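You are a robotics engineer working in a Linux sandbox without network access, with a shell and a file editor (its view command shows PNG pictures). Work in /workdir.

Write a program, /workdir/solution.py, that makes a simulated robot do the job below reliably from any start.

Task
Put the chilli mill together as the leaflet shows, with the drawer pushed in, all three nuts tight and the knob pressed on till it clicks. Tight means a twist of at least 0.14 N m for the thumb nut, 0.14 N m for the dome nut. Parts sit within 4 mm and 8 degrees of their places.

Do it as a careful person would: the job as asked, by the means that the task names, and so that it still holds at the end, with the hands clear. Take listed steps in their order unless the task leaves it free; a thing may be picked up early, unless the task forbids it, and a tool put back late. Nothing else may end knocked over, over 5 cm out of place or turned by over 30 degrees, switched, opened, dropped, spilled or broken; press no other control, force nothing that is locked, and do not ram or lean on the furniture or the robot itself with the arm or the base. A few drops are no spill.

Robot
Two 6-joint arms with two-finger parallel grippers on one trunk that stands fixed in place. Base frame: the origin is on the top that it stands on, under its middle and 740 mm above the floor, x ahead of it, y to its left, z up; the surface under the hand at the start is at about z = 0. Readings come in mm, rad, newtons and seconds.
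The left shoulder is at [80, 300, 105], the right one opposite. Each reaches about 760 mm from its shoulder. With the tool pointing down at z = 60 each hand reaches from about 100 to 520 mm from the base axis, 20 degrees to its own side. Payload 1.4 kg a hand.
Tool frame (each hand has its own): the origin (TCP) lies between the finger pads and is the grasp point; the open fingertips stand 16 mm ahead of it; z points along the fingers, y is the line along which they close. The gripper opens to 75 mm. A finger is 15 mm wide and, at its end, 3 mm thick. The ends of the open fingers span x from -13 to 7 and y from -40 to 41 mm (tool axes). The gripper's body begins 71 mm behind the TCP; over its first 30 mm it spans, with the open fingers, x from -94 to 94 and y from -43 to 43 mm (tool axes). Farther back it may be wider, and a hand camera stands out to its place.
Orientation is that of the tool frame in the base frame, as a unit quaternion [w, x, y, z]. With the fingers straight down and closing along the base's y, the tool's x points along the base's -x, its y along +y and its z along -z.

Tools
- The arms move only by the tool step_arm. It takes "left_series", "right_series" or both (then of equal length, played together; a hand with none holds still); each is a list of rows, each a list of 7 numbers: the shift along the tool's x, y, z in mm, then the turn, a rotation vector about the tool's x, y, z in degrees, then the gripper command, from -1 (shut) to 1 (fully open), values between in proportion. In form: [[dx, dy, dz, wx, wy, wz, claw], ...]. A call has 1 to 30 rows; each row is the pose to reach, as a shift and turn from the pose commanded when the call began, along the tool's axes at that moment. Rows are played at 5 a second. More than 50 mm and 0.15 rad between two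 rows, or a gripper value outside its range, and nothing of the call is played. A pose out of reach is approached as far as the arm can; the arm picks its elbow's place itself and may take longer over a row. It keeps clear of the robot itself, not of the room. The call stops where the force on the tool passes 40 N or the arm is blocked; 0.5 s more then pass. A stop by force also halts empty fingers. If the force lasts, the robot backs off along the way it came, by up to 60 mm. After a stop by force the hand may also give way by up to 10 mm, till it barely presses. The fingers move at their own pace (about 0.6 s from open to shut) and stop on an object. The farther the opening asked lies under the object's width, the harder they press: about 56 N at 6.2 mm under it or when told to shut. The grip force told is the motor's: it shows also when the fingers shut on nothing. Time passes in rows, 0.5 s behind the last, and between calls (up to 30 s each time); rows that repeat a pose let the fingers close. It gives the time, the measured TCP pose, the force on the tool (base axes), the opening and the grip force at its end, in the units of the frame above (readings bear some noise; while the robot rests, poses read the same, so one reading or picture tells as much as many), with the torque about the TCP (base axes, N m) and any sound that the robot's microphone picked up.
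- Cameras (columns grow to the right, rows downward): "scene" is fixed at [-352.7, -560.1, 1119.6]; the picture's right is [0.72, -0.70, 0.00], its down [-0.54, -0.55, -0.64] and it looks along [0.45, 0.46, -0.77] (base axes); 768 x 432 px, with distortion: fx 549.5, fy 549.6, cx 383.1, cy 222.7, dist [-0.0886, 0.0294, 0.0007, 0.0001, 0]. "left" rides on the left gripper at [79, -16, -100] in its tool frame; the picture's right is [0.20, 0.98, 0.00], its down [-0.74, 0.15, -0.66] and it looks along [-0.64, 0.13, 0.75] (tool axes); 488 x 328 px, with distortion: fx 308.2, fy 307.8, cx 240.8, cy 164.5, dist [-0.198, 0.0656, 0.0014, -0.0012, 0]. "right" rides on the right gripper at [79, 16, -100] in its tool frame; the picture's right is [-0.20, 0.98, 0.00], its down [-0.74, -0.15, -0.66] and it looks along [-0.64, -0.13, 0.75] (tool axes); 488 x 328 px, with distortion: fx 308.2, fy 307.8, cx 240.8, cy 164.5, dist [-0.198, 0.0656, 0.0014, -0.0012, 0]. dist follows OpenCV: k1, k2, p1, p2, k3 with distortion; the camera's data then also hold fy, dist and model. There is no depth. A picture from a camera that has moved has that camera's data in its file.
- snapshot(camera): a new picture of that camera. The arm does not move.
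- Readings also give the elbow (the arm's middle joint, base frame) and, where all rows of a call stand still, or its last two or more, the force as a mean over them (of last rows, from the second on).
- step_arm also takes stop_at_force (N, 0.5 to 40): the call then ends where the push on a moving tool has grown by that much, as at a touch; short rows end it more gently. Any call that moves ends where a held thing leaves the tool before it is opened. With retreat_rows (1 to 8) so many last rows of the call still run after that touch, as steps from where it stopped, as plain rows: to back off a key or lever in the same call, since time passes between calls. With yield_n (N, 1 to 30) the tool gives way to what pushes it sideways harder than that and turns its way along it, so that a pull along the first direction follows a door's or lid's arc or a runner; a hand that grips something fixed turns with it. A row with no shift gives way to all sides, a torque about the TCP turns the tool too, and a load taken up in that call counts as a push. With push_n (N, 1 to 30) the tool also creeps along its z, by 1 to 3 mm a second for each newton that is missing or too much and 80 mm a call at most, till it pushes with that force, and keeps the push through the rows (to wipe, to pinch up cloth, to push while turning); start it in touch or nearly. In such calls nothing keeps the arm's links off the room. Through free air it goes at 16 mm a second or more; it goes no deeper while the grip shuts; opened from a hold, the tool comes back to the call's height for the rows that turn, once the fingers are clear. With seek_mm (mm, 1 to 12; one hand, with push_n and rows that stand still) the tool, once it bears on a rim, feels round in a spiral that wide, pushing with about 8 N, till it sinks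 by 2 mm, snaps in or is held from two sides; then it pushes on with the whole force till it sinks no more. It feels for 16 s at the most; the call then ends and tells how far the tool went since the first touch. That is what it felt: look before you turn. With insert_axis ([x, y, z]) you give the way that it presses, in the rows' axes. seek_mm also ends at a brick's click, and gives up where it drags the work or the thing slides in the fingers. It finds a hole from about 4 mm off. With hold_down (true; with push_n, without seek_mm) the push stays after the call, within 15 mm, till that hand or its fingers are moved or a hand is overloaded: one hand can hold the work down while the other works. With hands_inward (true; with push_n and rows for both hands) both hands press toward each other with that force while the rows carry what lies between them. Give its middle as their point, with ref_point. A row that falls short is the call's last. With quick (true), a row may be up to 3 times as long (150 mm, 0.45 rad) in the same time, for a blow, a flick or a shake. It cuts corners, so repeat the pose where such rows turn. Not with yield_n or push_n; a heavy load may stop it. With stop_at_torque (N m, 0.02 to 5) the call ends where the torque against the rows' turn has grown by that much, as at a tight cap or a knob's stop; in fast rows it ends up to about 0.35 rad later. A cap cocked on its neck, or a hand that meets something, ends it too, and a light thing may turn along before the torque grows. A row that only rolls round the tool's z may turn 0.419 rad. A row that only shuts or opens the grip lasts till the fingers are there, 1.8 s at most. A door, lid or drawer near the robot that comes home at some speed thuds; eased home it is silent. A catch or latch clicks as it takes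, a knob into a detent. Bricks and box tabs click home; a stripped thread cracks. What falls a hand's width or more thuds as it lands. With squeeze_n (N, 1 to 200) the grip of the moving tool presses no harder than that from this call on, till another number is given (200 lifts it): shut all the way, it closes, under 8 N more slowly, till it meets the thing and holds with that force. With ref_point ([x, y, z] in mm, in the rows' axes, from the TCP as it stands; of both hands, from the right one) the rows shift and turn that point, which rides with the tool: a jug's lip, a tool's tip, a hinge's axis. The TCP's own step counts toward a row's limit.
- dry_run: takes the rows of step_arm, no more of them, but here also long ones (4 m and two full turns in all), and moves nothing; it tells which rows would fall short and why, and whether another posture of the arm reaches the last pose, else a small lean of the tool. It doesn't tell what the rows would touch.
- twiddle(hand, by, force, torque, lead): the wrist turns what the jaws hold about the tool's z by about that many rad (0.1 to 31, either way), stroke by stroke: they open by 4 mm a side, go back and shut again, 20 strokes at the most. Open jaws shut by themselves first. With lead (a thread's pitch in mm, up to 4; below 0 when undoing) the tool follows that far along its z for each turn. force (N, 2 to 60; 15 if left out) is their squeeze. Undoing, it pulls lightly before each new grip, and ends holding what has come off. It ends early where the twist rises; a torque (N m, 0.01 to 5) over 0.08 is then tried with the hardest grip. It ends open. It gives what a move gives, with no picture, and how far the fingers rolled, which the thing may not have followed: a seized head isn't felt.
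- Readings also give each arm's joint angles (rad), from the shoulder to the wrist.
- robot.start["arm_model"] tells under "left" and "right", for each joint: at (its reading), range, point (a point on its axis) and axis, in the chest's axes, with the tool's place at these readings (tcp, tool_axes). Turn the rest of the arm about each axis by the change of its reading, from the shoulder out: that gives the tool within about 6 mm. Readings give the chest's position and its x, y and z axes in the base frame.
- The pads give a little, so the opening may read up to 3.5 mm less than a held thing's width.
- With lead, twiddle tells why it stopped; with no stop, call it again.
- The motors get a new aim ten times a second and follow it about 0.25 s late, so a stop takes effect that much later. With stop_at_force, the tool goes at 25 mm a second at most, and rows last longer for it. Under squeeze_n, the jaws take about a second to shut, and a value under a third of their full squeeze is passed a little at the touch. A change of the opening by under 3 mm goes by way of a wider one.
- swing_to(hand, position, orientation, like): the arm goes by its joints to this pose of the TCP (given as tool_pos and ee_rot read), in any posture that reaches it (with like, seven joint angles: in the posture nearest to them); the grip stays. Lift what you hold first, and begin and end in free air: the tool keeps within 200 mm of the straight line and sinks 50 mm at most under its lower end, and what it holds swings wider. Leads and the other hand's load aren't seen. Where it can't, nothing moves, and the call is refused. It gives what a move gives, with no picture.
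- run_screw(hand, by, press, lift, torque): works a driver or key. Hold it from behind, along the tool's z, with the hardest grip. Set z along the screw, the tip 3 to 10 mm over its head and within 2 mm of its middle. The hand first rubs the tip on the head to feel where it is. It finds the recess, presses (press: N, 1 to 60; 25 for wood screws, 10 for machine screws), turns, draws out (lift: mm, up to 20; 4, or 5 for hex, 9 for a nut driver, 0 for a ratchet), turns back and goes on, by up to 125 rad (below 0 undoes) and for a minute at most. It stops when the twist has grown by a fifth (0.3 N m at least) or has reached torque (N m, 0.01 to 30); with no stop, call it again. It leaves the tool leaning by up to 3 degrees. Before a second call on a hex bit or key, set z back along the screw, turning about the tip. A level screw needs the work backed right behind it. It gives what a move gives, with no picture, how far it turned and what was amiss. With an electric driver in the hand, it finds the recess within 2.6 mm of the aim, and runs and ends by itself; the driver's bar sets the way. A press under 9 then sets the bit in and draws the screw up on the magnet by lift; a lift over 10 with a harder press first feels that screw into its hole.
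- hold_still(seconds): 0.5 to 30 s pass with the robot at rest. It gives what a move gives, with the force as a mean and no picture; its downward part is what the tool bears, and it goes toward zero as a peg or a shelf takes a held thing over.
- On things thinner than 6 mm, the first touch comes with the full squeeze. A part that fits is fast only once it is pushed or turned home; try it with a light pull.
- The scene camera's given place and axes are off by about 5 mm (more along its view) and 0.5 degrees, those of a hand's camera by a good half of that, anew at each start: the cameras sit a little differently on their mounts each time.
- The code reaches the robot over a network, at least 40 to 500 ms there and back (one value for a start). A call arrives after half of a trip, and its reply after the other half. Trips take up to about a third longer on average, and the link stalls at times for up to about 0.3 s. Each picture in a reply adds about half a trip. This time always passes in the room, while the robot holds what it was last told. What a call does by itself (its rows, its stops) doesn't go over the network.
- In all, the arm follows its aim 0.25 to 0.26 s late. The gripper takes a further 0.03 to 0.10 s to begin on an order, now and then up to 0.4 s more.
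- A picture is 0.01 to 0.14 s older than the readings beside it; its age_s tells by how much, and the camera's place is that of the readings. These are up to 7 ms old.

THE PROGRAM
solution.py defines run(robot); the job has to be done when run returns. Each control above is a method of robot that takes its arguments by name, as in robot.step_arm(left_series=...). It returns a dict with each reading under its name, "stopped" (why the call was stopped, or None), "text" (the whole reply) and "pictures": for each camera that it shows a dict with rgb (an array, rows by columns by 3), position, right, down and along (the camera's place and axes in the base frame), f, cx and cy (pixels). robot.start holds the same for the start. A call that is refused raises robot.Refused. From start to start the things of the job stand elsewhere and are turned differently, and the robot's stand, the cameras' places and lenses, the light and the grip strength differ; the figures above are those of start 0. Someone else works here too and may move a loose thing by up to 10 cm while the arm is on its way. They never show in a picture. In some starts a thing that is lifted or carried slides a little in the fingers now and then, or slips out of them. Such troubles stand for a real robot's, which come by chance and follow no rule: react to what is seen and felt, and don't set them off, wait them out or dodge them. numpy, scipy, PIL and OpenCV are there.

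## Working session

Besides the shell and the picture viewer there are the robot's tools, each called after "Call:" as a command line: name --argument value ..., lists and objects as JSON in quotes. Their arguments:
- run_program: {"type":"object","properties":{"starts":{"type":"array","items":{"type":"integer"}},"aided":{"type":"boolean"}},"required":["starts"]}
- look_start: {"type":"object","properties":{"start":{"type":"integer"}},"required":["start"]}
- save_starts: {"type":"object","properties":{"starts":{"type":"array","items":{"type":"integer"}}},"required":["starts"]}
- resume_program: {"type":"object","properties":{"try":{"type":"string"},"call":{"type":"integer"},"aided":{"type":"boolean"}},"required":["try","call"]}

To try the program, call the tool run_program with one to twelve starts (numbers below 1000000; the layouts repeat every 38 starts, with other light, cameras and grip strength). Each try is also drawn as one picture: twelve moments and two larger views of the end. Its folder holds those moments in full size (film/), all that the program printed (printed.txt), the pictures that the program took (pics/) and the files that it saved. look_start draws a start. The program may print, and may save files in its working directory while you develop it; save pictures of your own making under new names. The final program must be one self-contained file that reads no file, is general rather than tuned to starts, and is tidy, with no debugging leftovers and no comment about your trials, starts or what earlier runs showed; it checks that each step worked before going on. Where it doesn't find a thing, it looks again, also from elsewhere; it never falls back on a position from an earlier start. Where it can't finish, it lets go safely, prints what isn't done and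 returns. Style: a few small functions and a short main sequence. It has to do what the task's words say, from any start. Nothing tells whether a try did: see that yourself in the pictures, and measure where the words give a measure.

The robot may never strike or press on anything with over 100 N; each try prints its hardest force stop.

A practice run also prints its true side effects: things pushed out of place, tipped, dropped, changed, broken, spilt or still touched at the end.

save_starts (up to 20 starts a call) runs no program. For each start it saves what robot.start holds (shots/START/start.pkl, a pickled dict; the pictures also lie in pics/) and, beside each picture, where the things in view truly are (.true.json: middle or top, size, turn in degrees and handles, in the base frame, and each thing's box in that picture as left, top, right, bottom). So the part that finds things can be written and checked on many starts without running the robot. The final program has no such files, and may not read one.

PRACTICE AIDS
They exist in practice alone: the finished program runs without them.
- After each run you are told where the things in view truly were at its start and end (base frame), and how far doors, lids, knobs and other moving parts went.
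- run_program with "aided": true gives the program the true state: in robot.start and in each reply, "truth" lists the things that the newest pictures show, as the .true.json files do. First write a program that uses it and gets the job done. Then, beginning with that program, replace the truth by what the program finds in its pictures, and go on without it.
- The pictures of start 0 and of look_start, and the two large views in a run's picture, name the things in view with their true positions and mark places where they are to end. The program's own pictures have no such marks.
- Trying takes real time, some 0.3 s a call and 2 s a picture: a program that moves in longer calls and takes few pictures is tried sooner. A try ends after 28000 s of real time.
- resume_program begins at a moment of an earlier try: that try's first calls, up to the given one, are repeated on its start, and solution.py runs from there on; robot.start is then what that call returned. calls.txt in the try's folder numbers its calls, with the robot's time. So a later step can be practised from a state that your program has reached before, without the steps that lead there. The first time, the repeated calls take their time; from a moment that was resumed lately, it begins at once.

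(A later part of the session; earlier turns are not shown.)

```bash
cd /workdir; ls; ls dev dev/src; wc -l dev/src/*.py; cat dev/src/10_geometry.py dev/src/20_shapes.py
```

```text
dev
pics
runs
shots
solution.py
start0
dev:
__pycache__
build.py
bundle.py
cal.py
cal0.py
cams.pkl
case.py
cl.py
ed.py
eng.py
exp.py
free.txt
g.sh
harness.py
kin.py
mill.py
mont.py
o.sh
ov.py
parts.py
rec.py
replay.py
src
src_015
tab.py
truth.py
z.py
zc.py
zz.py

dev/src:
10_geometry.py
20_shapes.py
30_vision.py
40_arm.py
50_plan.py
60_find.py
70_handle.py
80_fit.py
90_main.py
   68 dev/src/10_geometry.py
  184 dev/src/20_shapes.py
  162 dev/src/30_vision.py
  299 dev/src/40_arm.py
  200 dev/src/50_plan.py
  122 dev/src/60_find.py
  158 dev/src/70_handle.py
  280 dev/src/80_fit.py
   26 dev/src/90_main.py
 1499 total
"""Puts the chilli mill together as its leaflet shows.

Lengths are in mm and poses are 4 x 4 matrices. A twist is a shift followed by a rotation vector
in degrees, like a row of step_arm. Things are located by fitting their edges to the pictures.
"""
from contextlib import suppress
from dataclasses import dataclass, field
from functools import cache, cached_property

import cv2
import numpy as np
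from numpy.linalg import inv, norm
from scipy.spatial.transform import Rotation


class Trouble(Exception):
    """A step did not work."""


# ---------------------------------------------------------------- geometry

def unit(v):
    return v / np.maximum(norm(v, axis=-1, keepdims=True), 1e-9)


def frame(axes, origin):
    pose = np.zeros(np.shape(axes)[:-2] + (4, 4))
    pose[..., :3, :3], pose[..., :3, 3], pose[..., 3, 3] = axes, origin, 1
    return pose


def twist(x):
    x = np.asarray(x, float)
    axes = Rotation.from_rotvec(x.reshape(-1, 6)[:, 3:], degrees=True).as_matrix()
    return frame(axes.reshape(x.shape[:-1] + (3, 3)), x[..., :3])


def untwist(pose):
    turn = Rotation.from_matrix(pose[..., :3, :3].reshape(-1, 3, 3)).as_rotvec(degrees=True)
    return np.concatenate([pose[..., :3, 3], turn.reshape(pose.shape[:-2] + (3,))], -1)


def move(x=0, y=0, z=0, roll=0, pitch=0, yaw=0):
    """The pose of a twist; arrays give an array of poses."""
    return twist(np.stack(np.broadcast_arrays(x, y, z, roll, pitch, yaw), -1))


def apply(pose, points):
    return points @ np.swapaxes(pose[..., :3, :3], -1, -2) + pose[..., None, :3, 3]


def spread(*sigmas):
    return np.diag(np.square(sigmas, dtype=float))


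def lean(pose):
    """Degrees between a pose's z and the vertical."""
    return np.degrees(np.arccos(np.clip(pose[..., 2, 2], -1, 1)))


def heading(pose):
    return np.degrees(np.arctan2(pose[..., 1, 0] - pose[..., 0, 1], pose[..., 0, 0] + pose[..., 1, 1]))


def wrap(angle, period=360):
    return (angle + period / 2) % period - period / 2


# ---------------------------------------------------------------- shapes

def lathe(*profile, at=(0, 0, 0), sides=32):
    """A solid of revolution from (radius, height) pairs; six sides give a hexagon by its flats."""
    angle = np.arange(sides) * 2 * np.pi / sides
    grow = 1 / np.cos(np.pi / sides) ** (1 if sides == 6 else 0.6)
    ring = grow * np.c_[np.cos(angle), np.sin(angle), 0 * angle]
    return np.array([r * ring + (0, 0, z) for r, z in profile]) + at


def tube(inner, outer, z0, z1, **options):
    return lathe((inner, z0), (outer, z0), (outer, z1), (inner, z1), (inner, z0), **options)


def loft(*rectangles):
    """A solid through rectangles given as (x0, x1, y0, y1, z)."""
    return np.array([[(x0, y0, z), (x1, y0, z), (x1, y1, z), (x0, y1, z)]
                     for x0, x1, y0, y1, z in rectangles], float)


def box(x0, x1, y0, y1, z0, z1):
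    middle = ((x0 + x1) / 2,) * 2 + ((y0 + y1) / 2,) * 2
    return loft((*middle, z0), (x0, x1, y0, y1, z0), (x0, x1, y0, y1, z1), (*middle, z1))


def mouth(radius, z, **options):
    """The rim of a hole in a flat top."""
    return lathe((radius + 1, z + 0.02), (radius, z + 0.02), (radius, z - 0.5), **options)


def along_x(solid):
    return solid[..., [2, 0, 1]]


def hidden(points, faces):
    """Which points lie behind one of the faces, seen from the origin."""
    normal = np.cross(faces[:, 2] - faces[:, 0], faces[:, 3] - faces[:, 1])
    depth = (normal * faces[:, 0]).sum(1)
    front = depth < -1e-6
    faces, normal, depth = faces[front], normal[front], depth[front]
    ray = unit(points)
    behind = (points - 0.7 * ray) @ normal.T < depth
    for k in range(4):
        behind &= ray @ np.cross(faces[:, k], faces[:, k - 1]).T >= -1e-9
    return behind.any(1)


class Shape:
    """Solids as faces that hide, edge pieces that show and rounded blocks to keep clear of."""

    def __init__(self, *solids, step=1.5):
        faces, edges = [], []
        for rings in solids:
            onward = np.roll(rings, -1, 1)
            quads = np.stack([rings[:-1], onward[:-1], onward[1:], rings[1:]], 2)
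            normal = unit(np.cross(quads[:, :, 2] - quads[:, :, 0], quads[:, :, 3] - quads[:, :, 1]))
            faces.append(quads.reshape(-1, 4, 3))
            edges.append(np.stack([rings[:-1], rings[1:], normal, np.roll(normal, 1, 1)], 2).reshape(-1, 4, 3))
            n = len(normal) - (not np.allclose(rings[0], rings[-1]))
            edges.append(np.stack([rings[1:], onward[1:], normal, np.roll(normal, -1, 0)], 2)[:n].reshape(-1, 4, 3))
        self.faces = np.concatenate(faces)
        start, end, left, right = np.concatenate(edges).transpose(1, 0, 2)
        bend = (left * right).sum(1)
        count = np.ceil(norm(end - start, axis=1) / step - 1e-3).astype(int) * (bend < 0.9999)
        edge = np.repeat(np.arange(len(count)), count)
        self.pieces = (end - start)[edge] / count[edge, None]
        rank = np.arange(len(edge)) - (np.cumsum(count) - count)[edge]
        self.points = start[edge] + (rank[:, None] + 0.5) * self.pieces
        self.normals, self.sharp = np.stack([left[edge], right[edge]]), bend[edge] < 0.8
        low, high = (np.array([end(s, axis=(0, 1)) for s in solids]) for end in (np.min, np.max))
        round_ = np.array([s.shape[1] > 4 and np.ptp(s[0, :, 2]) == np.ptp(s[1, :, 2]) == 0 for s in solids])
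        self.blocks = (low + high) / 2, (high - low) / 2, round_ * (high - low)[:, 1] / 2
        self.middle = (low.min(0) + high.max(0)) / 2
        self.radius = norm(self.points - self.middle, axis=1).max()

    def outline(self, eye):
        """Indices of the edge pieces that show from eye."""
        facing = (self.normals * unit(eye - self.points)).sum(2)
        rim = (facing[0] > 0) != (facing[1] > 0)
        index = np.flatnonzero(rim | self.sharp & (facing > 0.05).all(0))
        return index[~hidden(self.points[index] - eye, self.faces - eye)]

    def distance(self, points):
        """Signed distance of points from the blocks."""
        nearest = np.inf
        for middle, half, corner in zip(*self.blocks):
            x, y, z = (abs(points[..., k] - middle[k]) - half[k] for k in range(3))
            flat = corner_distance(x + corner, y + corner) - corner
            nearest = np.minimum(nearest, corner_distance(flat, z))
        return nearest


def corner_distance(a, b):
    return np.sqrt(np.maximum(a, 0) ** 2 + np.maximum(b, 0) ** 2) + np.minimum(np.maximum(a, b), 0)


def case_shape():
    plate = loft((-54, 54, -79, 79, 72.15), (-55.4, 55.4, -80.9, 80.9, 72.15), (-55.4, 55.4, -80.9, 80.9, 79.8),
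                 (-18.9, 18.9, -18.9, 18.9, 79.8), (-18.9, 18.9, -18.9, 18.9, 72.15), (0, 0, 0, 0, 72.15))
    body = along_x(loft((-29.5, 29.5, 21.3, 60.6, 35), (-29.5, 29.5, 21.3, 60.6, -54.8),
                        (-79.5, 79.5, 21.29, 72.14, -54.8), (-79.5, 79.5, 21.29, 72.14, 54.8), (0, 0, 50, 50, 54.8)))
    plinth = loft(*[(d - 76.1, 65.2 - d, d - 91, 91 - d, z) for d, z in
                    [(9, 0), (3, 0), (0.9, 0.9), (0, 3), (0, 4.5), (0.9, 6.3), (3, 7), (20, 7)]])
    studs = [lathe((3.9, 79.81), (2.7, 79.81), (2.7, 96.7), (1.9, 98), (0, 98), at=(0, y, 0), sides=16) for y in (66, -66)]
    return Shape(plate, body, box(-73.2, 54.8, -79.5, 79.5, 7, 21.3), plinth, *studs, mouth(14.8, 72.15), step=3)


def drawer_solids():
    tray = loft((0, 0, 0, 0, 0), (-25.2, 65, -27.9, 27.9, 0), (-25.2, 65, -27.9, 27.9, 35.4),
                (-25.19, 61.5, -24.3, 24.3, 35.4), (-25.19, 61.5, -24.3, 24.3, 3.8), (0, 0, 0, 0, 3.8))
    pull = along_x(lathe((0, -54), (7, -54), (8.9, -51.9), (8.9, -42.9), (4.8, -42.9), (4.8, -32.4), sides=20))
    return tray, box(-32.4, -25.2, -32.7, 32.7, 0, 41.4), pull + (0, 0, 22.9)


def finger_shape(side):
    return Shape(loft(*[(x0, x1, *sorted((side * y0, side * y1)), z) for x0, x1, y0, y1, z in [
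        (0, 0, 9, 9, -62), (-71.9, 6.6, 3.7, 27.7, -62), (-28.7, 6.7, 0.57, 7.2, -13),
        (-5.2, 6.5, -0.3, 2.6, 13.6), (0, 0, 1, 1, 13.6)]]))


CASE = case_shape()
BOARD = Shape(loft(*[(-159.4, 159.4, -379.5, 379.5, z) for z in (1, 8.6)], (0, 0, 0, 0, 8.6)), step=8)
BOARD_TOP = 10
FINGERS = {side: finger_shape(side) for side in (1, -1)}
PALM = Shape(box(-94, 12, -50, 50, -82, -58), step=50)
HAND = Shape(box(-94, 12, -65, 65, -105, -58), box(-72, 7, -50, 50, -58, -13), box(-29, 7, -42, 42, -13, 14),
             box(-90, 0, -45, 45, -260, -105), box(0, 96, -34, 34, -135, -82), step=50)
LINK = Shape(box(-40, 300, -45, 45, -45, 45), step=50)
ARM_FOOT = Shape(box(-38, 38, -102, 102, 0, 22), box(-45, 45, -45, 45, 0, 75), lathe((0, 0), (50, 0), (50, 140), (0, 140)), step=50)
MAST_FOOT = Shape(lathe((0, 0), (52, 0), (52, 35), (0, 35)), lathe((0, 35), (36, 35), (36, 120), (0, 120)), step=50)
MAST = Shape(lathe((0, 0), (34, 0), (34, 600), (0, 600)), step=50)
DRAWER_LANE = Shape(box(-200, -50, -48, 48, 12, 60), step=50)
LEAFLET_ROOM = Shape(box(0, 120, -310, 310, 0, 290), step=50)


@dataclass(frozen=True, eq=False)
class Kind:
    """A kind of part. Its frame is upright as fitted, with z through the place where it is gripped."""
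    name: str
    shape: Shape
    symmetry: int           # yaws that look alike
    width: float            # between the fingers
    heights: tuple          # of the finger pads
    tipping: float          # the lean from which it still falls back upright
    grip_step: int = 10     # degrees between the directions it can be gripped from


DRAWER = Kind('drawer', Shape(*drawer_solids(), step=2.5), 1, 56, (22, 28), 50, 180)
PULL = Kind('drawer pull', Shape(*(s + (66, 0, 0) for s in drawer_solids())), 1, 0, (21,), 0)
SPINDLE = Kind('spindle', Shape(
    lathe((0, 0), (13.7, 0), (13.7, 6.8), (6.2, 22.4), (0, 22.4)), lathe((5.9, 22.4), (5.9, 99.1), (5.3, 99.6), (0, 99.6)),
    lathe((3.9, 99.6), (3.9, 109.4), (0, 109.4), sides=6),
    lathe((2.9, 109.4), (2.9, 120.4), (2, 121.9), (0, 121.9), sides=16)), 6, 12, (54, 64), 10)
RING = Kind('burr ring', Shape(box(-17.8, 17.8, -17.8, 17.8, 0, 17.3), mouth(14.7, 17.3)), 4, 36, (14, 16), 55, 90)
HOPPER = Kind('hopper', Shape(
    lathe((0, 0), (29.3, 0), (29.3, 58.1), (26.8, 58.1), (25.6, 25), (0, 25)), box(-8.8, 8.8, -61, 61, 0, 4.69),
    *[tube(3.4, 11, 0, 4.7, at=(0, y, 0), sides=20) for y in (66, -66)], step=2), 2, 58.5, (42, 48), 40)
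NUT = Kind('thumb nut', Shape(lathe((3.2, 0), (8.2, 0), (8.2, 5.1)), tube(3.2, 12.35, 5.1, 15)), 36, 24.7, (10, 12), 38)
LID = Kind('lid', Shape(tube(6.5, 25, 0, 5.5), tube(6.5, 29.6, 5.5, 8.1), tube(6.5, 11.85, 8.1, 20.9)), 36, 23.7, (17, 19), 70)
SPACER = Kind('spacer ring', Shape(tube(7.3, 16.8, 0, 11)), 36, 33.6, (7.5, 9), 65)
CRANK = Kind('crank', Shape(
    lathe((0, 0), (10.8, 0), (10.8, 11.7), (0, 11.7)), mouth(4.25, 11.7, sides=6), box(-6.75, 6.75, -85.7, -5, 0.3, 5.4),
    lathe((4.9, 5.41), (3.9, 5.41), (3.9, 25.1), (2.9, 25.9), (0, 25.9), at=(0, -78.1, 0), sides=16)), 1, 21.6, (8, 9.5), 45)
DOME = Kind('dome nut', Shape(lathe((0, 0), (12.4, 0), (12.4, 13.3), (9.9, 17.1), (4.95, 20), (0, 20.2))), 36, 24.8, (8, 10), 50)
KNOB = Kind('knob', Shape(lathe((0, 0), (9.8, 0), (11.5, 11.4), (14.1, 21.5), (13.9, 28.7), (10.5, 34.1), (0, 35.1))),
            36, 28, (23, 26), 20)
CRANK_PIN = Kind('crank pin', Shape(lathe((0, 5), (3.9, 5), (3.9, 26), (0, 26))), 36, 7.8, (17, 19), 0)


@dataclass(eq=False)
class Thing:
    shape: Shape
    pose: np.ndarray
    kind: Kind = None
    failed: list = field(default_factory=list)      # (carry, penalty, degrees it extends to) that did not work

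    @property
    def middle(self):
        return apply(self.pose, self.shape.middle)[0]

    def distance(self, points):
        return self.shape.distance((points - self.pose[:3, 3]) @ self.pose[:3, :3])
```

```bash
cd /workdir; cat dev/src/30_vision.py
```

```text
# ---------------------------------------------------------------- seeing

class View:
    """A picture and the pose of its camera."""

    def __init__(self, picture):
        self.rgb = np.asarray(picture['rgb'], np.float32)
        self.smooth = cv2.GaussianBlur(self.rgb, (0, 0), 0.6)
        self.size = np.array(self.rgb.shape[1::-1])
        self.focus = np.array([picture['f'], picture.get('fy', picture['f'])])
        self.centre = np.array([picture['cx'], picture['cy']])
        self.distortion = np.array(picture.get('dist', np.zeros(5)), float)
        axes = np.c_[picture['right'], picture['down'], picture['along']]
        self.pose = frame(Rotation.from_matrix(axes).as_matrix(), picture['position'])
        self.cover, self.near = [], []      # the camera's own hand, and the rest of the robot

    def project(self, points):
        """Pixels of points in the camera's frame."""
        x, y = (points[..., k] / np.maximum(points[..., 2], 1) for k in (0, 1))
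        r = np.minimum(x * x + y * y, 2)
        k1, k2, p1, p2, k3 = self.distortion
        gain = 1 + r * (k1 + r * (k2 + r * k3))
        return self.centre + self.focus * np.stack([x * gain + 2 * p1 * x * y + p2 * (r + 2 * x * x),
                                                    y * gain + 2 * p2 * x * y + p1 * (r + 2 * y * y)], -1)

    def pixels(self, points):
        return self.project(apply(inv(self.pose), points))

    def inside(self, pixels, margin=3):
        return ((pixels > margin) & (pixels < self.size - 1 - margin)).all(-1)

    def sample(self, image, pixels):
        return cv2.remap(image, np.float32(pixels), None, cv2.INTER_CUBIC, borderMode=cv2.BORDER_REPLICATE)

    @cached_property
    def grain(self):
        """The direction of the edges as (cos, sin) of twice their normal's angle; zero where there is none."""
        image = 2 * np.sqrt(self.smooth + 15)
        gx, gy = cv2.Sobel(image, -1, 1, 0, scale=1 / 8), cv2.Sobel(image, -1, 0, 1, scale=1 / 8)
        xx, yy, xy = (gx * gx).sum(2), (gy * gy).sum(2), (gx * gy).sum(2)
        power = xx + yy
        floor = cv2.GaussianBlur(power, (0, 0), 2) * 0.3 + 0.25 + 4 * np.median(power)
        return np.dstack([xx - yy, 2 * xy]) / (power + floor)[..., None]

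    def support(self, pixels, normals):
        """How well the picture has edges across these normals, from -1 to 1."""
        grain = self.sample(self.grain, pixels)
        return grain[..., 0] * (normals[:, 0] ** 2 - normals[:, 1] ** 2) + grain[..., 1] * 2 * normals.prod(1)

    def nearest_edges(self, pixels, normals, sigma):
        """Offset along each normal of the likeliest edge, and its strength from 0 to 1."""
        offset = np.arange(-np.ceil(2.5 * sigma) - 1.5, np.ceil(2.5 * sigma) + 1.6, 0.5)
        line = pixels[:, None] + offset[:, None] * normals[:, None]
        sideways = normals[:, None, ::-1] * (1, -1)
        colour = sum(self.sample(self.smooth, line + k * sideways) for k in (-1, 0, 1)) / 3
        grey = colour[:, 1:-1].mean(2).clip(0) + 5
        slope = norm(colour[:, 2:] - colour[:, :-2], axis=2) * grey ** 0.6      # undoes the camera's gamma
        before, peak, after = slope[:, :-2], slope[:, 1:-1], slope[:, 2:]
        place = offset[2:-2] + np.clip((before - after) / np.minimum(before - 2 * peak + after, -1e-6), -1, 1) / 4
        strength = peak / (grey[:, 1:-1] + 5) ** 1.1 * (peak >= before) * (peak > after)
        best = np.arange(len(pixels)), np.argmax(np.minimum(strength, 3) * np.exp(-0.3 * (place / sigma) ** 2), 1)
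        return place[best], np.minimum(strength[best] / 1.5, 1) ** 2

    def unhidden(self, points, things):
        """Which points are in the picture and not behind any of the things."""
        eye = self.pose[:3, 3]
        local = apply(inv(self.pose), points)
        seen = self.inside(self.project(local)) & (local[:, 2] > 20)
        rays = unit(points - eye)
        for thing in things:
            towards = thing.middle - eye
            near = seen & (norm(np.cross(rays, towards), axis=1) < thing.shape.radius)
            if near.any():
                seen[near] = ~hidden(points[near] - eye, apply(thing.pose, thing.shape.faces) - eye)
        return seen

    def edges(self, things, others=()):
        """The edge pieces of things that show, as an array of (middle, extent)."""
        found = []
        for thing in things:
            index = thing.shape.outline((inv(thing.pose) @ self.pose)[:3, 3])
            points = apply(thing.pose, thing.shape.points[index])
            seen = self.unhidden(points, [t for t in (*things, *others, *self.cover, *self.near) if t is not thing])
            found.append(np.stack([points, thing.shape.pieces[index] @ thing.pose[:3, :3].T], 1)[seen])
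        return np.concatenate(found)


@dataclass
class Fit:
    """How far edges had to move about their pivot to meet the picture."""
    twist: np.ndarray
    spread: np.ndarray
    support: float = 0      # mean over the edges
    length: float = 0       # of the edges, in pixels


def fit_edges(view, edges, pivot, prior, guesses=2, start=None):
    """Move edges by a twist about pivot, with covariance prior, till they lie on those of the picture."""
    if len(edges) < 8:
        return Fit(np.zeros(6), prior)
    camera = inv(view.pose) @ pivot
    ends = apply(inv(pivot), np.stack([edges[:, 0], edges[:, 0] + 0.1 * edges[:, 1]]))

    def place(x):
        pixels, ahead = view.project(apply(camera @ twist(x), ends))
        nudged = view.project(apply(camera @ twist(x + 0.01 * np.eye(6)), ends[0]))
        lengths = 10 * norm(ahead - pixels, axis=1)
        return pixels, unit(ahead - pixels)[:, ::-1] * (1, -1), lengths, (nudged - pixels).transpose(1, 2, 0) / 0.01

    def refine(x, sigma):
        for sigma in (*np.geomspace(sigma, 0.8, 3 + int(sigma)), 0.6, 0.6):
            pixels, normals, lengths, slopes = place(x)
            offset, strength = view.nearest_edges(pixels, normals, sigma)
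            across = np.einsum('nk,nkj->nj', normals, slopes)
            weight = strength * np.minimum(lengths, 8) / 8 / (sigma ** 2 + offset ** 2) * view.inside(pixels)
            information = across.T * weight @ across + inv(prior)
            x = x + np.linalg.solve(information, across.T @ (weight * offset) - np.linalg.solve(prior, x))
        pixels, normals, lengths, _ = place(x)
        support = view.support(pixels[None], normals)[0] @ lengths / lengths.sum()
        return Fit(x, inv(information), support, lengths.sum())

    if start is not None:
        return refine(start, 1.5)
    pixels, normals, lengths, slopes = place(np.zeros(6))
    mean = np.average(slopes, 0, lengths)
    roam = mean @ prior @ mean.T + 0.25 * np.eye(2)
    gain = prior @ mean.T @ inv(roam)
    rest = np.einsum('nki,ij,nkj->n', slopes, prior - gain @ mean @ prior, slopes)
    sigma = np.clip(np.sqrt(np.average(rest, 0, lengths)), 1.2, 6)
    fits = [refine(gain @ s, sigma) for s in best_shifts(view, pixels, normals, lengths, roam, sigma, guesses)]
    return max(fits, key=lambda f: f.support - 0.004 * f.twist @ np.linalg.solve(prior, f.twist))


def best_shifts(view, pixels, normals, lengths, roam, blur, count):
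    """The shifts in the picture, of covariance roam, that bring the most edge pieces onto edges."""
    reach = int(min(3 * np.sqrt(roam.diagonal().max()) + 1, 90))
    low = np.floor(pixels.min(0)).astype(int)
    column, row = (np.round(pixels).astype(int) - low).T
    pattern = np.zeros((row.max() + 1, column.max() + 1, 2), np.float32)
    np.add.at(pattern, (row, column),
              np.c_[normals[:, 0] ** 2 - normals[:, 1] ** 2, 2 * normals.prod(1)] * lengths[:, None] / lengths.sum())
    padded = cv2.copyMakeBorder(view.grain, *[reach] * 4, cv2.BORDER_CONSTANT)
    window = padded[low[1]:low[1] + len(pattern) + 2 * reach, low[0]:low[0] + pattern.shape[1] + 2 * reach]
    score = cv2.GaussianBlur(cv2.matchTemplate(window, pattern, cv2.TM_CCORR), (0, 0), blur / 2)
    shifts = np.dstack(np.meshgrid(*[np.arange(-reach, reach + 1)] * 2))
    score = np.float32(score * np.exp(-0.03 * np.einsum('abi,ij,abj->ab', shifts, inv(roam), shifts)))
    peaks = score >= cv2.dilate(score, np.ones((5, 5)))
    return shifts[peaks][np.argsort(-score[peaks])[:count]]


def fit_thing(view, thing, prior, others=(), pivot=None, guesses=2):
    """The pose near thing.pose that fits the picture best, and that fit."""
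    pivot = move(*thing.middle) if pivot is None else pivot
    others = [t for t in others if t is not thing]
    fit = fit_edges(view, view.edges([thing], others), pivot, prior, guesses)
    change = pivot @ twist(fit.twist) @ inv(pivot)
    edges = view.edges([Thing(thing.shape, change @ thing.pose)], others)
    edges = np.stack([apply(inv(change), edges[:, 0]), edges[:, 1] @ change[:3, :3]], 1)
    fit = fit_edges(view, edges, pivot, prior, start=fit.twist)
    return pivot @ twist(fit.twist) @ inv(pivot) @ thing.pose, fit
```

```bash
cd /workdir; cat dev/src/40_arm.py
```

```text
# ---------------------------------------------------------------- arms

PAD = 9                     # the middle of the finger pads lies this far ahead of the TCP
OPEN = 75
AXES = (2, 1, 1, 1, 0, 2)   # of the joints: swivel, shoulder, elbow, wrist pitch, wrist yaw, roll
STIFFNESS = np.array([80, 80, 80, 10, 10, 10])     # of the joints, N m per rad
# How far a joint sags, and how far friction keeps it behind its aim: in rad, without and per unit of leverage.
SAG = np.array([(0, -3.3, -22, -4.5, 0, 0), (0, 7.9, 22.4, 26.3, 0, 0)]) / 1000
DRAG = np.array([(5, 1.2, 5.6, 7.5, 17, 14), (0, 16.2, 12, 50, 0, 0)]) / 1000


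def spin(axis, angle):
    """Poses turned about one coordinate axis by angles in radians."""
    pose = np.zeros(np.shape(angle) + (4, 4)) + np.eye(4)
    a, b = (axis + 1) % 3, (axis + 2) % 3
    pose[..., a, a] = pose[..., b, b] = np.cos(angle)
    pose[..., b, a], pose[..., a, b] = np.sin(angle), -np.sin(angle)
    return pose


def hand_balls(side, opening):
    """The hand as rows of (x, y, z, radius, room wanted) in the tool's frame."""
    balls = []
    for z, count in ((13.2, 4), (8, 4), (2, 4), (-5, 5), (-13, 5), (-24, 5), (-38, 5), (-54, 4)):
        radius = np.interp(z, (-62, -13, 13.6), (14, 3.6, 1.5))
        back = np.interp(z, (-62, -13, 13.6), (-74, -33, -7))
        balls += [(x, y * (opening / 2 + radius), z, radius, np.interp(z, (-30, 13), (12, 4)))
                  for x in np.linspace(back + radius, 7 - radius, count) for y in (1, -1)]
    balls += [(x, y, -86, 20, 14) for x in (-78, -44, -8) for y in (-30, 0, 30)]
    balls += [(-44, 0, z, 38, 15) for z in (-115, -160)]
    y = -16 if side == 'left' else 16
    return np.array(balls + [(79, y, -100, 16, 14), (55, y, -108, 9, 12), (30, y, -116, 9, 12), (5, y, -124, 9, 12)])


def hand_cover(tool, opening):
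    """The parts of the hand that show in its camera."""
    return [Thing(shape, tool @ move(y=side * opening / 2)) for side, shape in FINGERS.items()] + [Thing(PALM, tool)]


class Arm:
    """One arm: its kinematics, the errors of its readings as learnt from pictures, and its moves."""

    def __init__(self, robot, side):
        self.robot, self.side = robot, side
        model, chest = robot.start['arm_model'][side], np.array(robot.start['chest position'])
        joints = [0, 1, 3, 4, 5, 6]
        points, axes = np.array(model['point'])[joints] + chest, np.array(model['axis'])[joints]
        tool = frame(Rotation.from_matrix(np.transpose(model['tool_axes'])).as_matrix(), model['tcp'] + chest)
        wrist = points[4] + axes[4] * ((points[5] - points[4]) @ axes[4])
        self.base = points[0] * (1, 1, 0)
        self.shoulder = norm((points[1] - self.base)[:2]), points[1, 2]
        self.lengths = norm(np.diff([*points[1:4], wrist], axis=0), axis=1)
        self.offset = (tool[:3, 3] - wrist) @ tool[:3, :3]
        self.links = [move(*self.base), move(self.shoulder[0], 0, self.shoulder[1]), move(self.lengths[0]),
                      move(self.lengths[1]), move(self.lengths[2], pitch=90), move()]
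        self.read = self.inverse(tool)
        ranges = np.array(model['range'])[joints]
        middle = (self.read + ranges.mean(1) - np.array(model['at'])[joints]) * (0, 1, 1, 1, 0, 0)
        self.limits = middle - np.ptp(ranges, axis=1) / 2, middle + np.ptp(ranges, axis=1) / 2
        self.limits[0][2] = 0.25                                # the elbow stays bent

        self.stated_mount = inv(tool) @ View(robot.start['pictures'][side]).pose
        self.mount, self.mount_spread = self.stated_mount, spread(2, 2, 3.5, 0.2, 0.2, 0.2)
        # Errors: joint offsets, sag of the pitch joints, place of the base, and a rest that varies with posture.
        self.error = np.zeros(18)
        self.error_spread = spread(*[0.02] * 6, *[0.015] * 3, 6, 6, 3, *[0.004] * 6)
        self.sighted_at = self.read
        self.aim, self.trim = None, np.zeros((2, 6))            # the trim corrects SAG and DRAG
        self.claw, self.opening = 1.0, robot.start[side + '_width']
        self.load, self.grip = None, None                       # the thing held, and its pose in the tool's frame

    def chain(self, joints):
        """The frames of the six joints and of the tool."""
        frames, pose = [], np.eye(4)
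        for k, link in enumerate(self.links):
            pose = pose @ link @ spin(AXES[k], joints[..., k])
            frames.append(pose)
        return frames + [pose @ move(*self.offset)]

    def forward(self, joints):
        return self.chain(joints)[-1]

    def inverse(self, tool):
        """Joint angles for tool poses; the elbow is straight for a pose out of reach."""
        x, y, z = np.moveaxis(apply(tool, -self.offset[None])[..., 0, :] - self.base, -1, 0)
        swivel = np.arctan2(y, x)
        local = spin(2, -swivel) @ tool
        pitch = np.arctan2(-local[..., 2, 2], local[..., 0, 2])
        yaw = np.arcsin(np.clip(-local[..., 1, 2], -1, 1))
        roll = np.arctan2(local[..., 1, 0], local[..., 1, 1])
        upper, fore, hand = self.lengths
        out, down = np.hypot(x, y) - self.shoulder[0] - hand * np.cos(pitch), self.shoulder[1] - z - hand * np.sin(pitch)
        elbow = np.arccos(np.clip((out ** 2 + down ** 2 - upper ** 2 - fore ** 2) / (2 * upper * fore), -1, 1))
        shoulder = np.arctan2(down, out) - np.arctan2(fore * np.sin(elbow), upper + fore * np.cos(elbow))
        return np.stack([swivel, shoulder, elbow, pitch - shoulder - elbow, yaw, roll], -1)

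    def leverage(self, joints):
        """A measure of the weight that each joint bears."""
        reach = self.lengths * np.cos(np.cumsum(joints[..., 1:4], -1)) * (1, 1, 2)
        leverage = np.zeros(joints.shape)
        leverage[..., 1:4] = np.cumsum(reach[..., ::-1], -1)[..., ::-1] / 300
        return leverage

    def bias(self, read, error):
        """True joint angles less their readings."""
        return error[..., :6] + error[..., 12:] + error[..., [6, 6, 7, 8, 6, 6]] * self.leverage(read)

    def tool_at(self, read, error=None):
        """Where the tool truly is at these readings."""
        error = self.error if error is None else error
        tool = self.forward(read + self.bias(read, error))
        tool[..., :3, 3] += error[..., 9:12]
        return tool

    def joints_for(self, tool):
        """The readings at which the tool is truly at these poses."""
        true = self.inverse(move(*-self.error[9:12]) @ tool)
        return true - self.bias(true - self.bias(true, self.error), self.error)

    def nearest(self, tool, point=(0, 0, 0)):
        """Joints for tool poses, leaning the tool about a point of it as far as the joint limits ask."""
        place = (tool @ move(*point))[..., :3, 3]
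        for _ in range(6):
            joints = np.clip(self.joints_for(tool), self.limits[0] + 0.05, self.limits[1] - 0.05)
            axes = self.tool_at(joints)[..., :3, :3]
            tool = frame(axes, place - axes @ point)
        return joints

    def slack(self, joints):
        return np.minimum(joints - self.limits[0], self.limits[1] - joints)

    def self_gap(self, joints):
        """About the room that the hand has before the robot keeps it off its upper arm, trunk or other shoulder."""
        frames = self.chain(joints)
        hand = apply(frames[6], np.linspace((0, 0, -70), -self.offset, 4))
        x, y, z = np.moveaxis(apply(inv(frames[1]), hand), -1, 0)
        upper = np.hypot(x - np.clip(x, 0, self.lengths[0]), np.hypot(y, z)) - 134
        trunk = norm(hand[..., :2], axis=-1) - (100, 100, 110, 120)
        shoulder = norm((hand - self.base * (1, -1, 1))[..., :2], axis=-1) - 134
        return np.minimum.reduce([upper, trunk, shoulder]).min(-1)

    def allows(self, tool):
        """Ask the robot whether it lets the tool come down to a pose."""
        above, there = self.nearest(np.array([move(z=120) @ tool, tool]))
        path = np.r_[np.linspace(self.read, above, 5)[1:], np.linspace(above, there, 5)[1:]]
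        rows = untwist(inv(self.forward(self.read if self.aim is None else self.aim)) @ self.forward(path))
        return 'last pose' not in self.robot.dry_run(**{self.side + '_series': np.c_[rows, np.zeros(8)].tolist()})['text']

    @property
    def tool(self):
        return self.tool_at(self.read)

    def balls(self, joints, opening):
        """Middles, radii and room wanted of balls that cover the hand and the arm."""
        frames = self.chain(joints + self.bias(joints, self.error))
        hand = hand_balls(self.side, opening)
        middles = [apply(frames[6], hand[:, :3])]
        middles += [apply(frames[k], np.outer(np.linspace(0.4, 1, 4), (self.lengths[k - 1], 0, 0))) for k in (1, 2)]
        return (np.concatenate(middles, -2) + self.error[9:12],
                np.r_[hand[:, 3], [45] * 8], np.r_[hand[:, 4], [20] * 8])

    def body(self):
        """The arm as things that the other one keeps clear of."""
        frames = self.chain(self.read)
        return [Thing(LINK, frames[1]), Thing(LINK, frames[2]), Thing(HAND, frames[6])]

    def call(self, control, **arguments):
        """Use one of the robot's controls and take in its readings."""
        reply = getattr(self.robot, control)(**arguments)
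        axes = Rotation.from_quat(np.roll(reply[self.side + '_ee_rot'], -1)).as_matrix()
        self.read = self.inverse(frame(axes, reply[self.side + '_tool_pos']))
        self.opening = reply[self.side + '_width']
        if self.load:
            self.load.pose = self.tool @ self.grip
        if reply['stopped'] or 'push_n' in arguments or control == 'twiddle':
            self.aim = None
        return reply

    def command(self, aims, claws=None, **options):
        """Send joint aims as they are, in rows short enough for step_arm."""
        claws = np.broadcast_to(self.claw if claws is None else claws, len(aims))
        if self.aim is None:
            here = self.forward(self.read)
            self.call('swing_to', hand=self.side, position=here[:3, 3].tolist(),
                      orientation=np.roll(Rotation.from_matrix(here[:3, :3]).as_quat(), 1).tolist())
            self.aim = self.inverse(here)
        rows, last = [], self.aim
        for aim, claw in zip(np.clip(aims, self.limits[0] + 0.003, self.limits[1] - 0.003), claws):
            count = int(strides(self.forward(np.linspace(last, aim, 9))).sum() * (0.39 if 'quick' in options else 1.15)) + 1
            rows += [(joints, claw) for joints in np.linspace(last, aim, count + 1)[1:]]
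            last = aim
        for first in range(0, len(rows), 30):
            joints, claws = map(np.array, zip(*rows[first:first + 30]))
            series = np.c_[untwist(inv(self.forward(self.aim)) @ self.forward(joints)), claws]
            self.aim, self.claw = joints[-1], claws[-1]
            reply = self.call('step_arm', **{self.side + '_series': series.tolist()}, **options)
            if reply['stopped']:
                break
        return reply

    def lead(self, joints, way):
        """How far the aims must lie beyond joints that move a way, from -1 to 1."""
        leverage = self.leverage(joints)
        return way * (DRAG[0] + DRAG[1] * abs(leverage) + self.trim[1]) - SAG[0] - SAG[1] * leverage + self.trim[0]

    def ways(self, path):
        return np.clip(np.diff(path, axis=0, prepend=self.read[None]) / 0.0015, -1, 1)

    def ahead(self, path):
        """The aims that take the joints along a path in spite of friction, sag and the wrist's lag."""
        lag = np.diff(path, axis=0, append=path[-1:]) * (0, 0, 0, 0.45, 0.45, 0.45)
        return path + self.lead(path, self.ways(path)) + lag

    def follow(self, path, rest=2, **options):
        aims = self.ahead(np.atleast_2d(path))
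        return self.command([*aims, *[aims[-1]] * rest], **options)

    def line(self, goal, speed=100):
        """Joints for rows along a straight line to a tool pose, at about that many mm a second."""
        start = self.tool
        change = untwist(inv(start) @ goal)
        count = int(max(norm(change[:3]), 3 * norm(change[3:])) * 5 / speed) + 1
        return self.nearest(start @ twist(np.outer(np.arange(1, count + 1) / count, change)))

    def settle(self, path, within=1.0):
        """Follow a path through free air, then creep up on its end, learning the trim."""
        trim = self.trim
        for _ in range(5):
            way = self.ways(path)[-1]
            self.follow(path, rest=1)
            path, miss = path[-1:], np.clip(path[-1] - self.read, -0.012, 0.012) * (abs(way) == 1)
            self.trim = np.clip(0.97 * self.trim + 0.35 * np.array([miss, miss * way]), -0.012, 0.012)
            off = norm((self.forward(path[0]) - self.forward(self.read))[:3, 3])
            if off < within:
                return
        if off > 5:
            self.trim = trim
            raise Trouble('the %s arm does not get to its place' % self.side)

    def strain(self, joints, point, force):
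        """How far the aims must lie beyond these joints to exert a force at a point."""
        frames = self.chain(joints)
        torques = [np.cross(point - f[:3, 3], force) @ f[:3, axis] for f, axis in zip(frames, AXES)]
        return np.array(torques) / 1000 / STIFFNESS

    def set_opening(self, opening, **options):
        return self.command([self.read + self.lead(self.read, 0)] * 2, np.clip(2 * opening / OPEN - 1, -1, 1), **options)

    def snapshot(self):
        view = View(self.robot.snapshot(camera=self.side)['pictures'][self.side])
        self.read = self.inverse(view.pose @ inv(self.stated_mount))
        self.anchor(view)
        return view

    def anchor(self, view):
        """Place the camera, the fingers and the load where the arm is now believed to be."""
        tool = self.tool
        view.pose = tool @ self.mount
        view.cover = hand_cover(tool, self.opening)
        if self.load:
            self.load.pose = tool @ self.grip

    def sight_fingers(self, view):
        """Learn from the fingers' edges how the camera sits on the hand."""
        edges = view.edges(view.cover[:2])
        edges = edges[apply(inv(self.tool), edges[:, 0])[:, 2] > -50]
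        fit = fit_edges(view, edges, view.pose, self.mount_spread)
        if fit.support > 0.3:
            self.mount, self.mount_spread = self.mount @ inv(twist(fit.twist)), fit.spread + spread(*[0.1] * 3, *[0.02] * 3)
            self.anchor(view)
        return fit

    def sight(self, view, fixed, others):
        """Learn the arm's errors from where fixed things show."""
        keep = np.exp(-norm(self.read - self.sighted_at) / 0.5)
        fade = np.r_[np.ones(12), [keep] * 6]
        error = self.error * fade
        known = fade[:, None] * self.error_spread * fade
        known[12:, 12:] += spread(4, 4, 4, 4, 4, 8) * (1.25 - keep ** 2) / 1e6
        tool = self.tool_at(self.read, error)
        slopes = -untwist(inv(tool) @ self.tool_at(self.read, error + 1e-4 * np.eye(18))).T / 1e-4
        prior = slopes @ known @ slopes.T
        self.error, self.error_spread, self.sighted_at = error, known, self.read
        self.anchor(view)
        fit = fit_edges(view, view.edges(fixed, others), tool, prior)
        if fit.support > 0.3 and fit.length > 250:
            gain = known @ slopes.T @ inv(prior)
            self.error = error + gain @ fit.twist
            self.error_spread = known - gain @ (prior - fit.spread) @ gain.T
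            self.anchor(view)
        return fit


def strides(tools):
    """The steps between tool poses as shares of the longest row that step_arm takes."""
    steps = untwist(inv(tools[:-1]) @ tools[1:])
    return np.maximum(norm(steps[:, :3], axis=1) / 50, norm(steps[:, 3:], axis=1) / 8.5)
```

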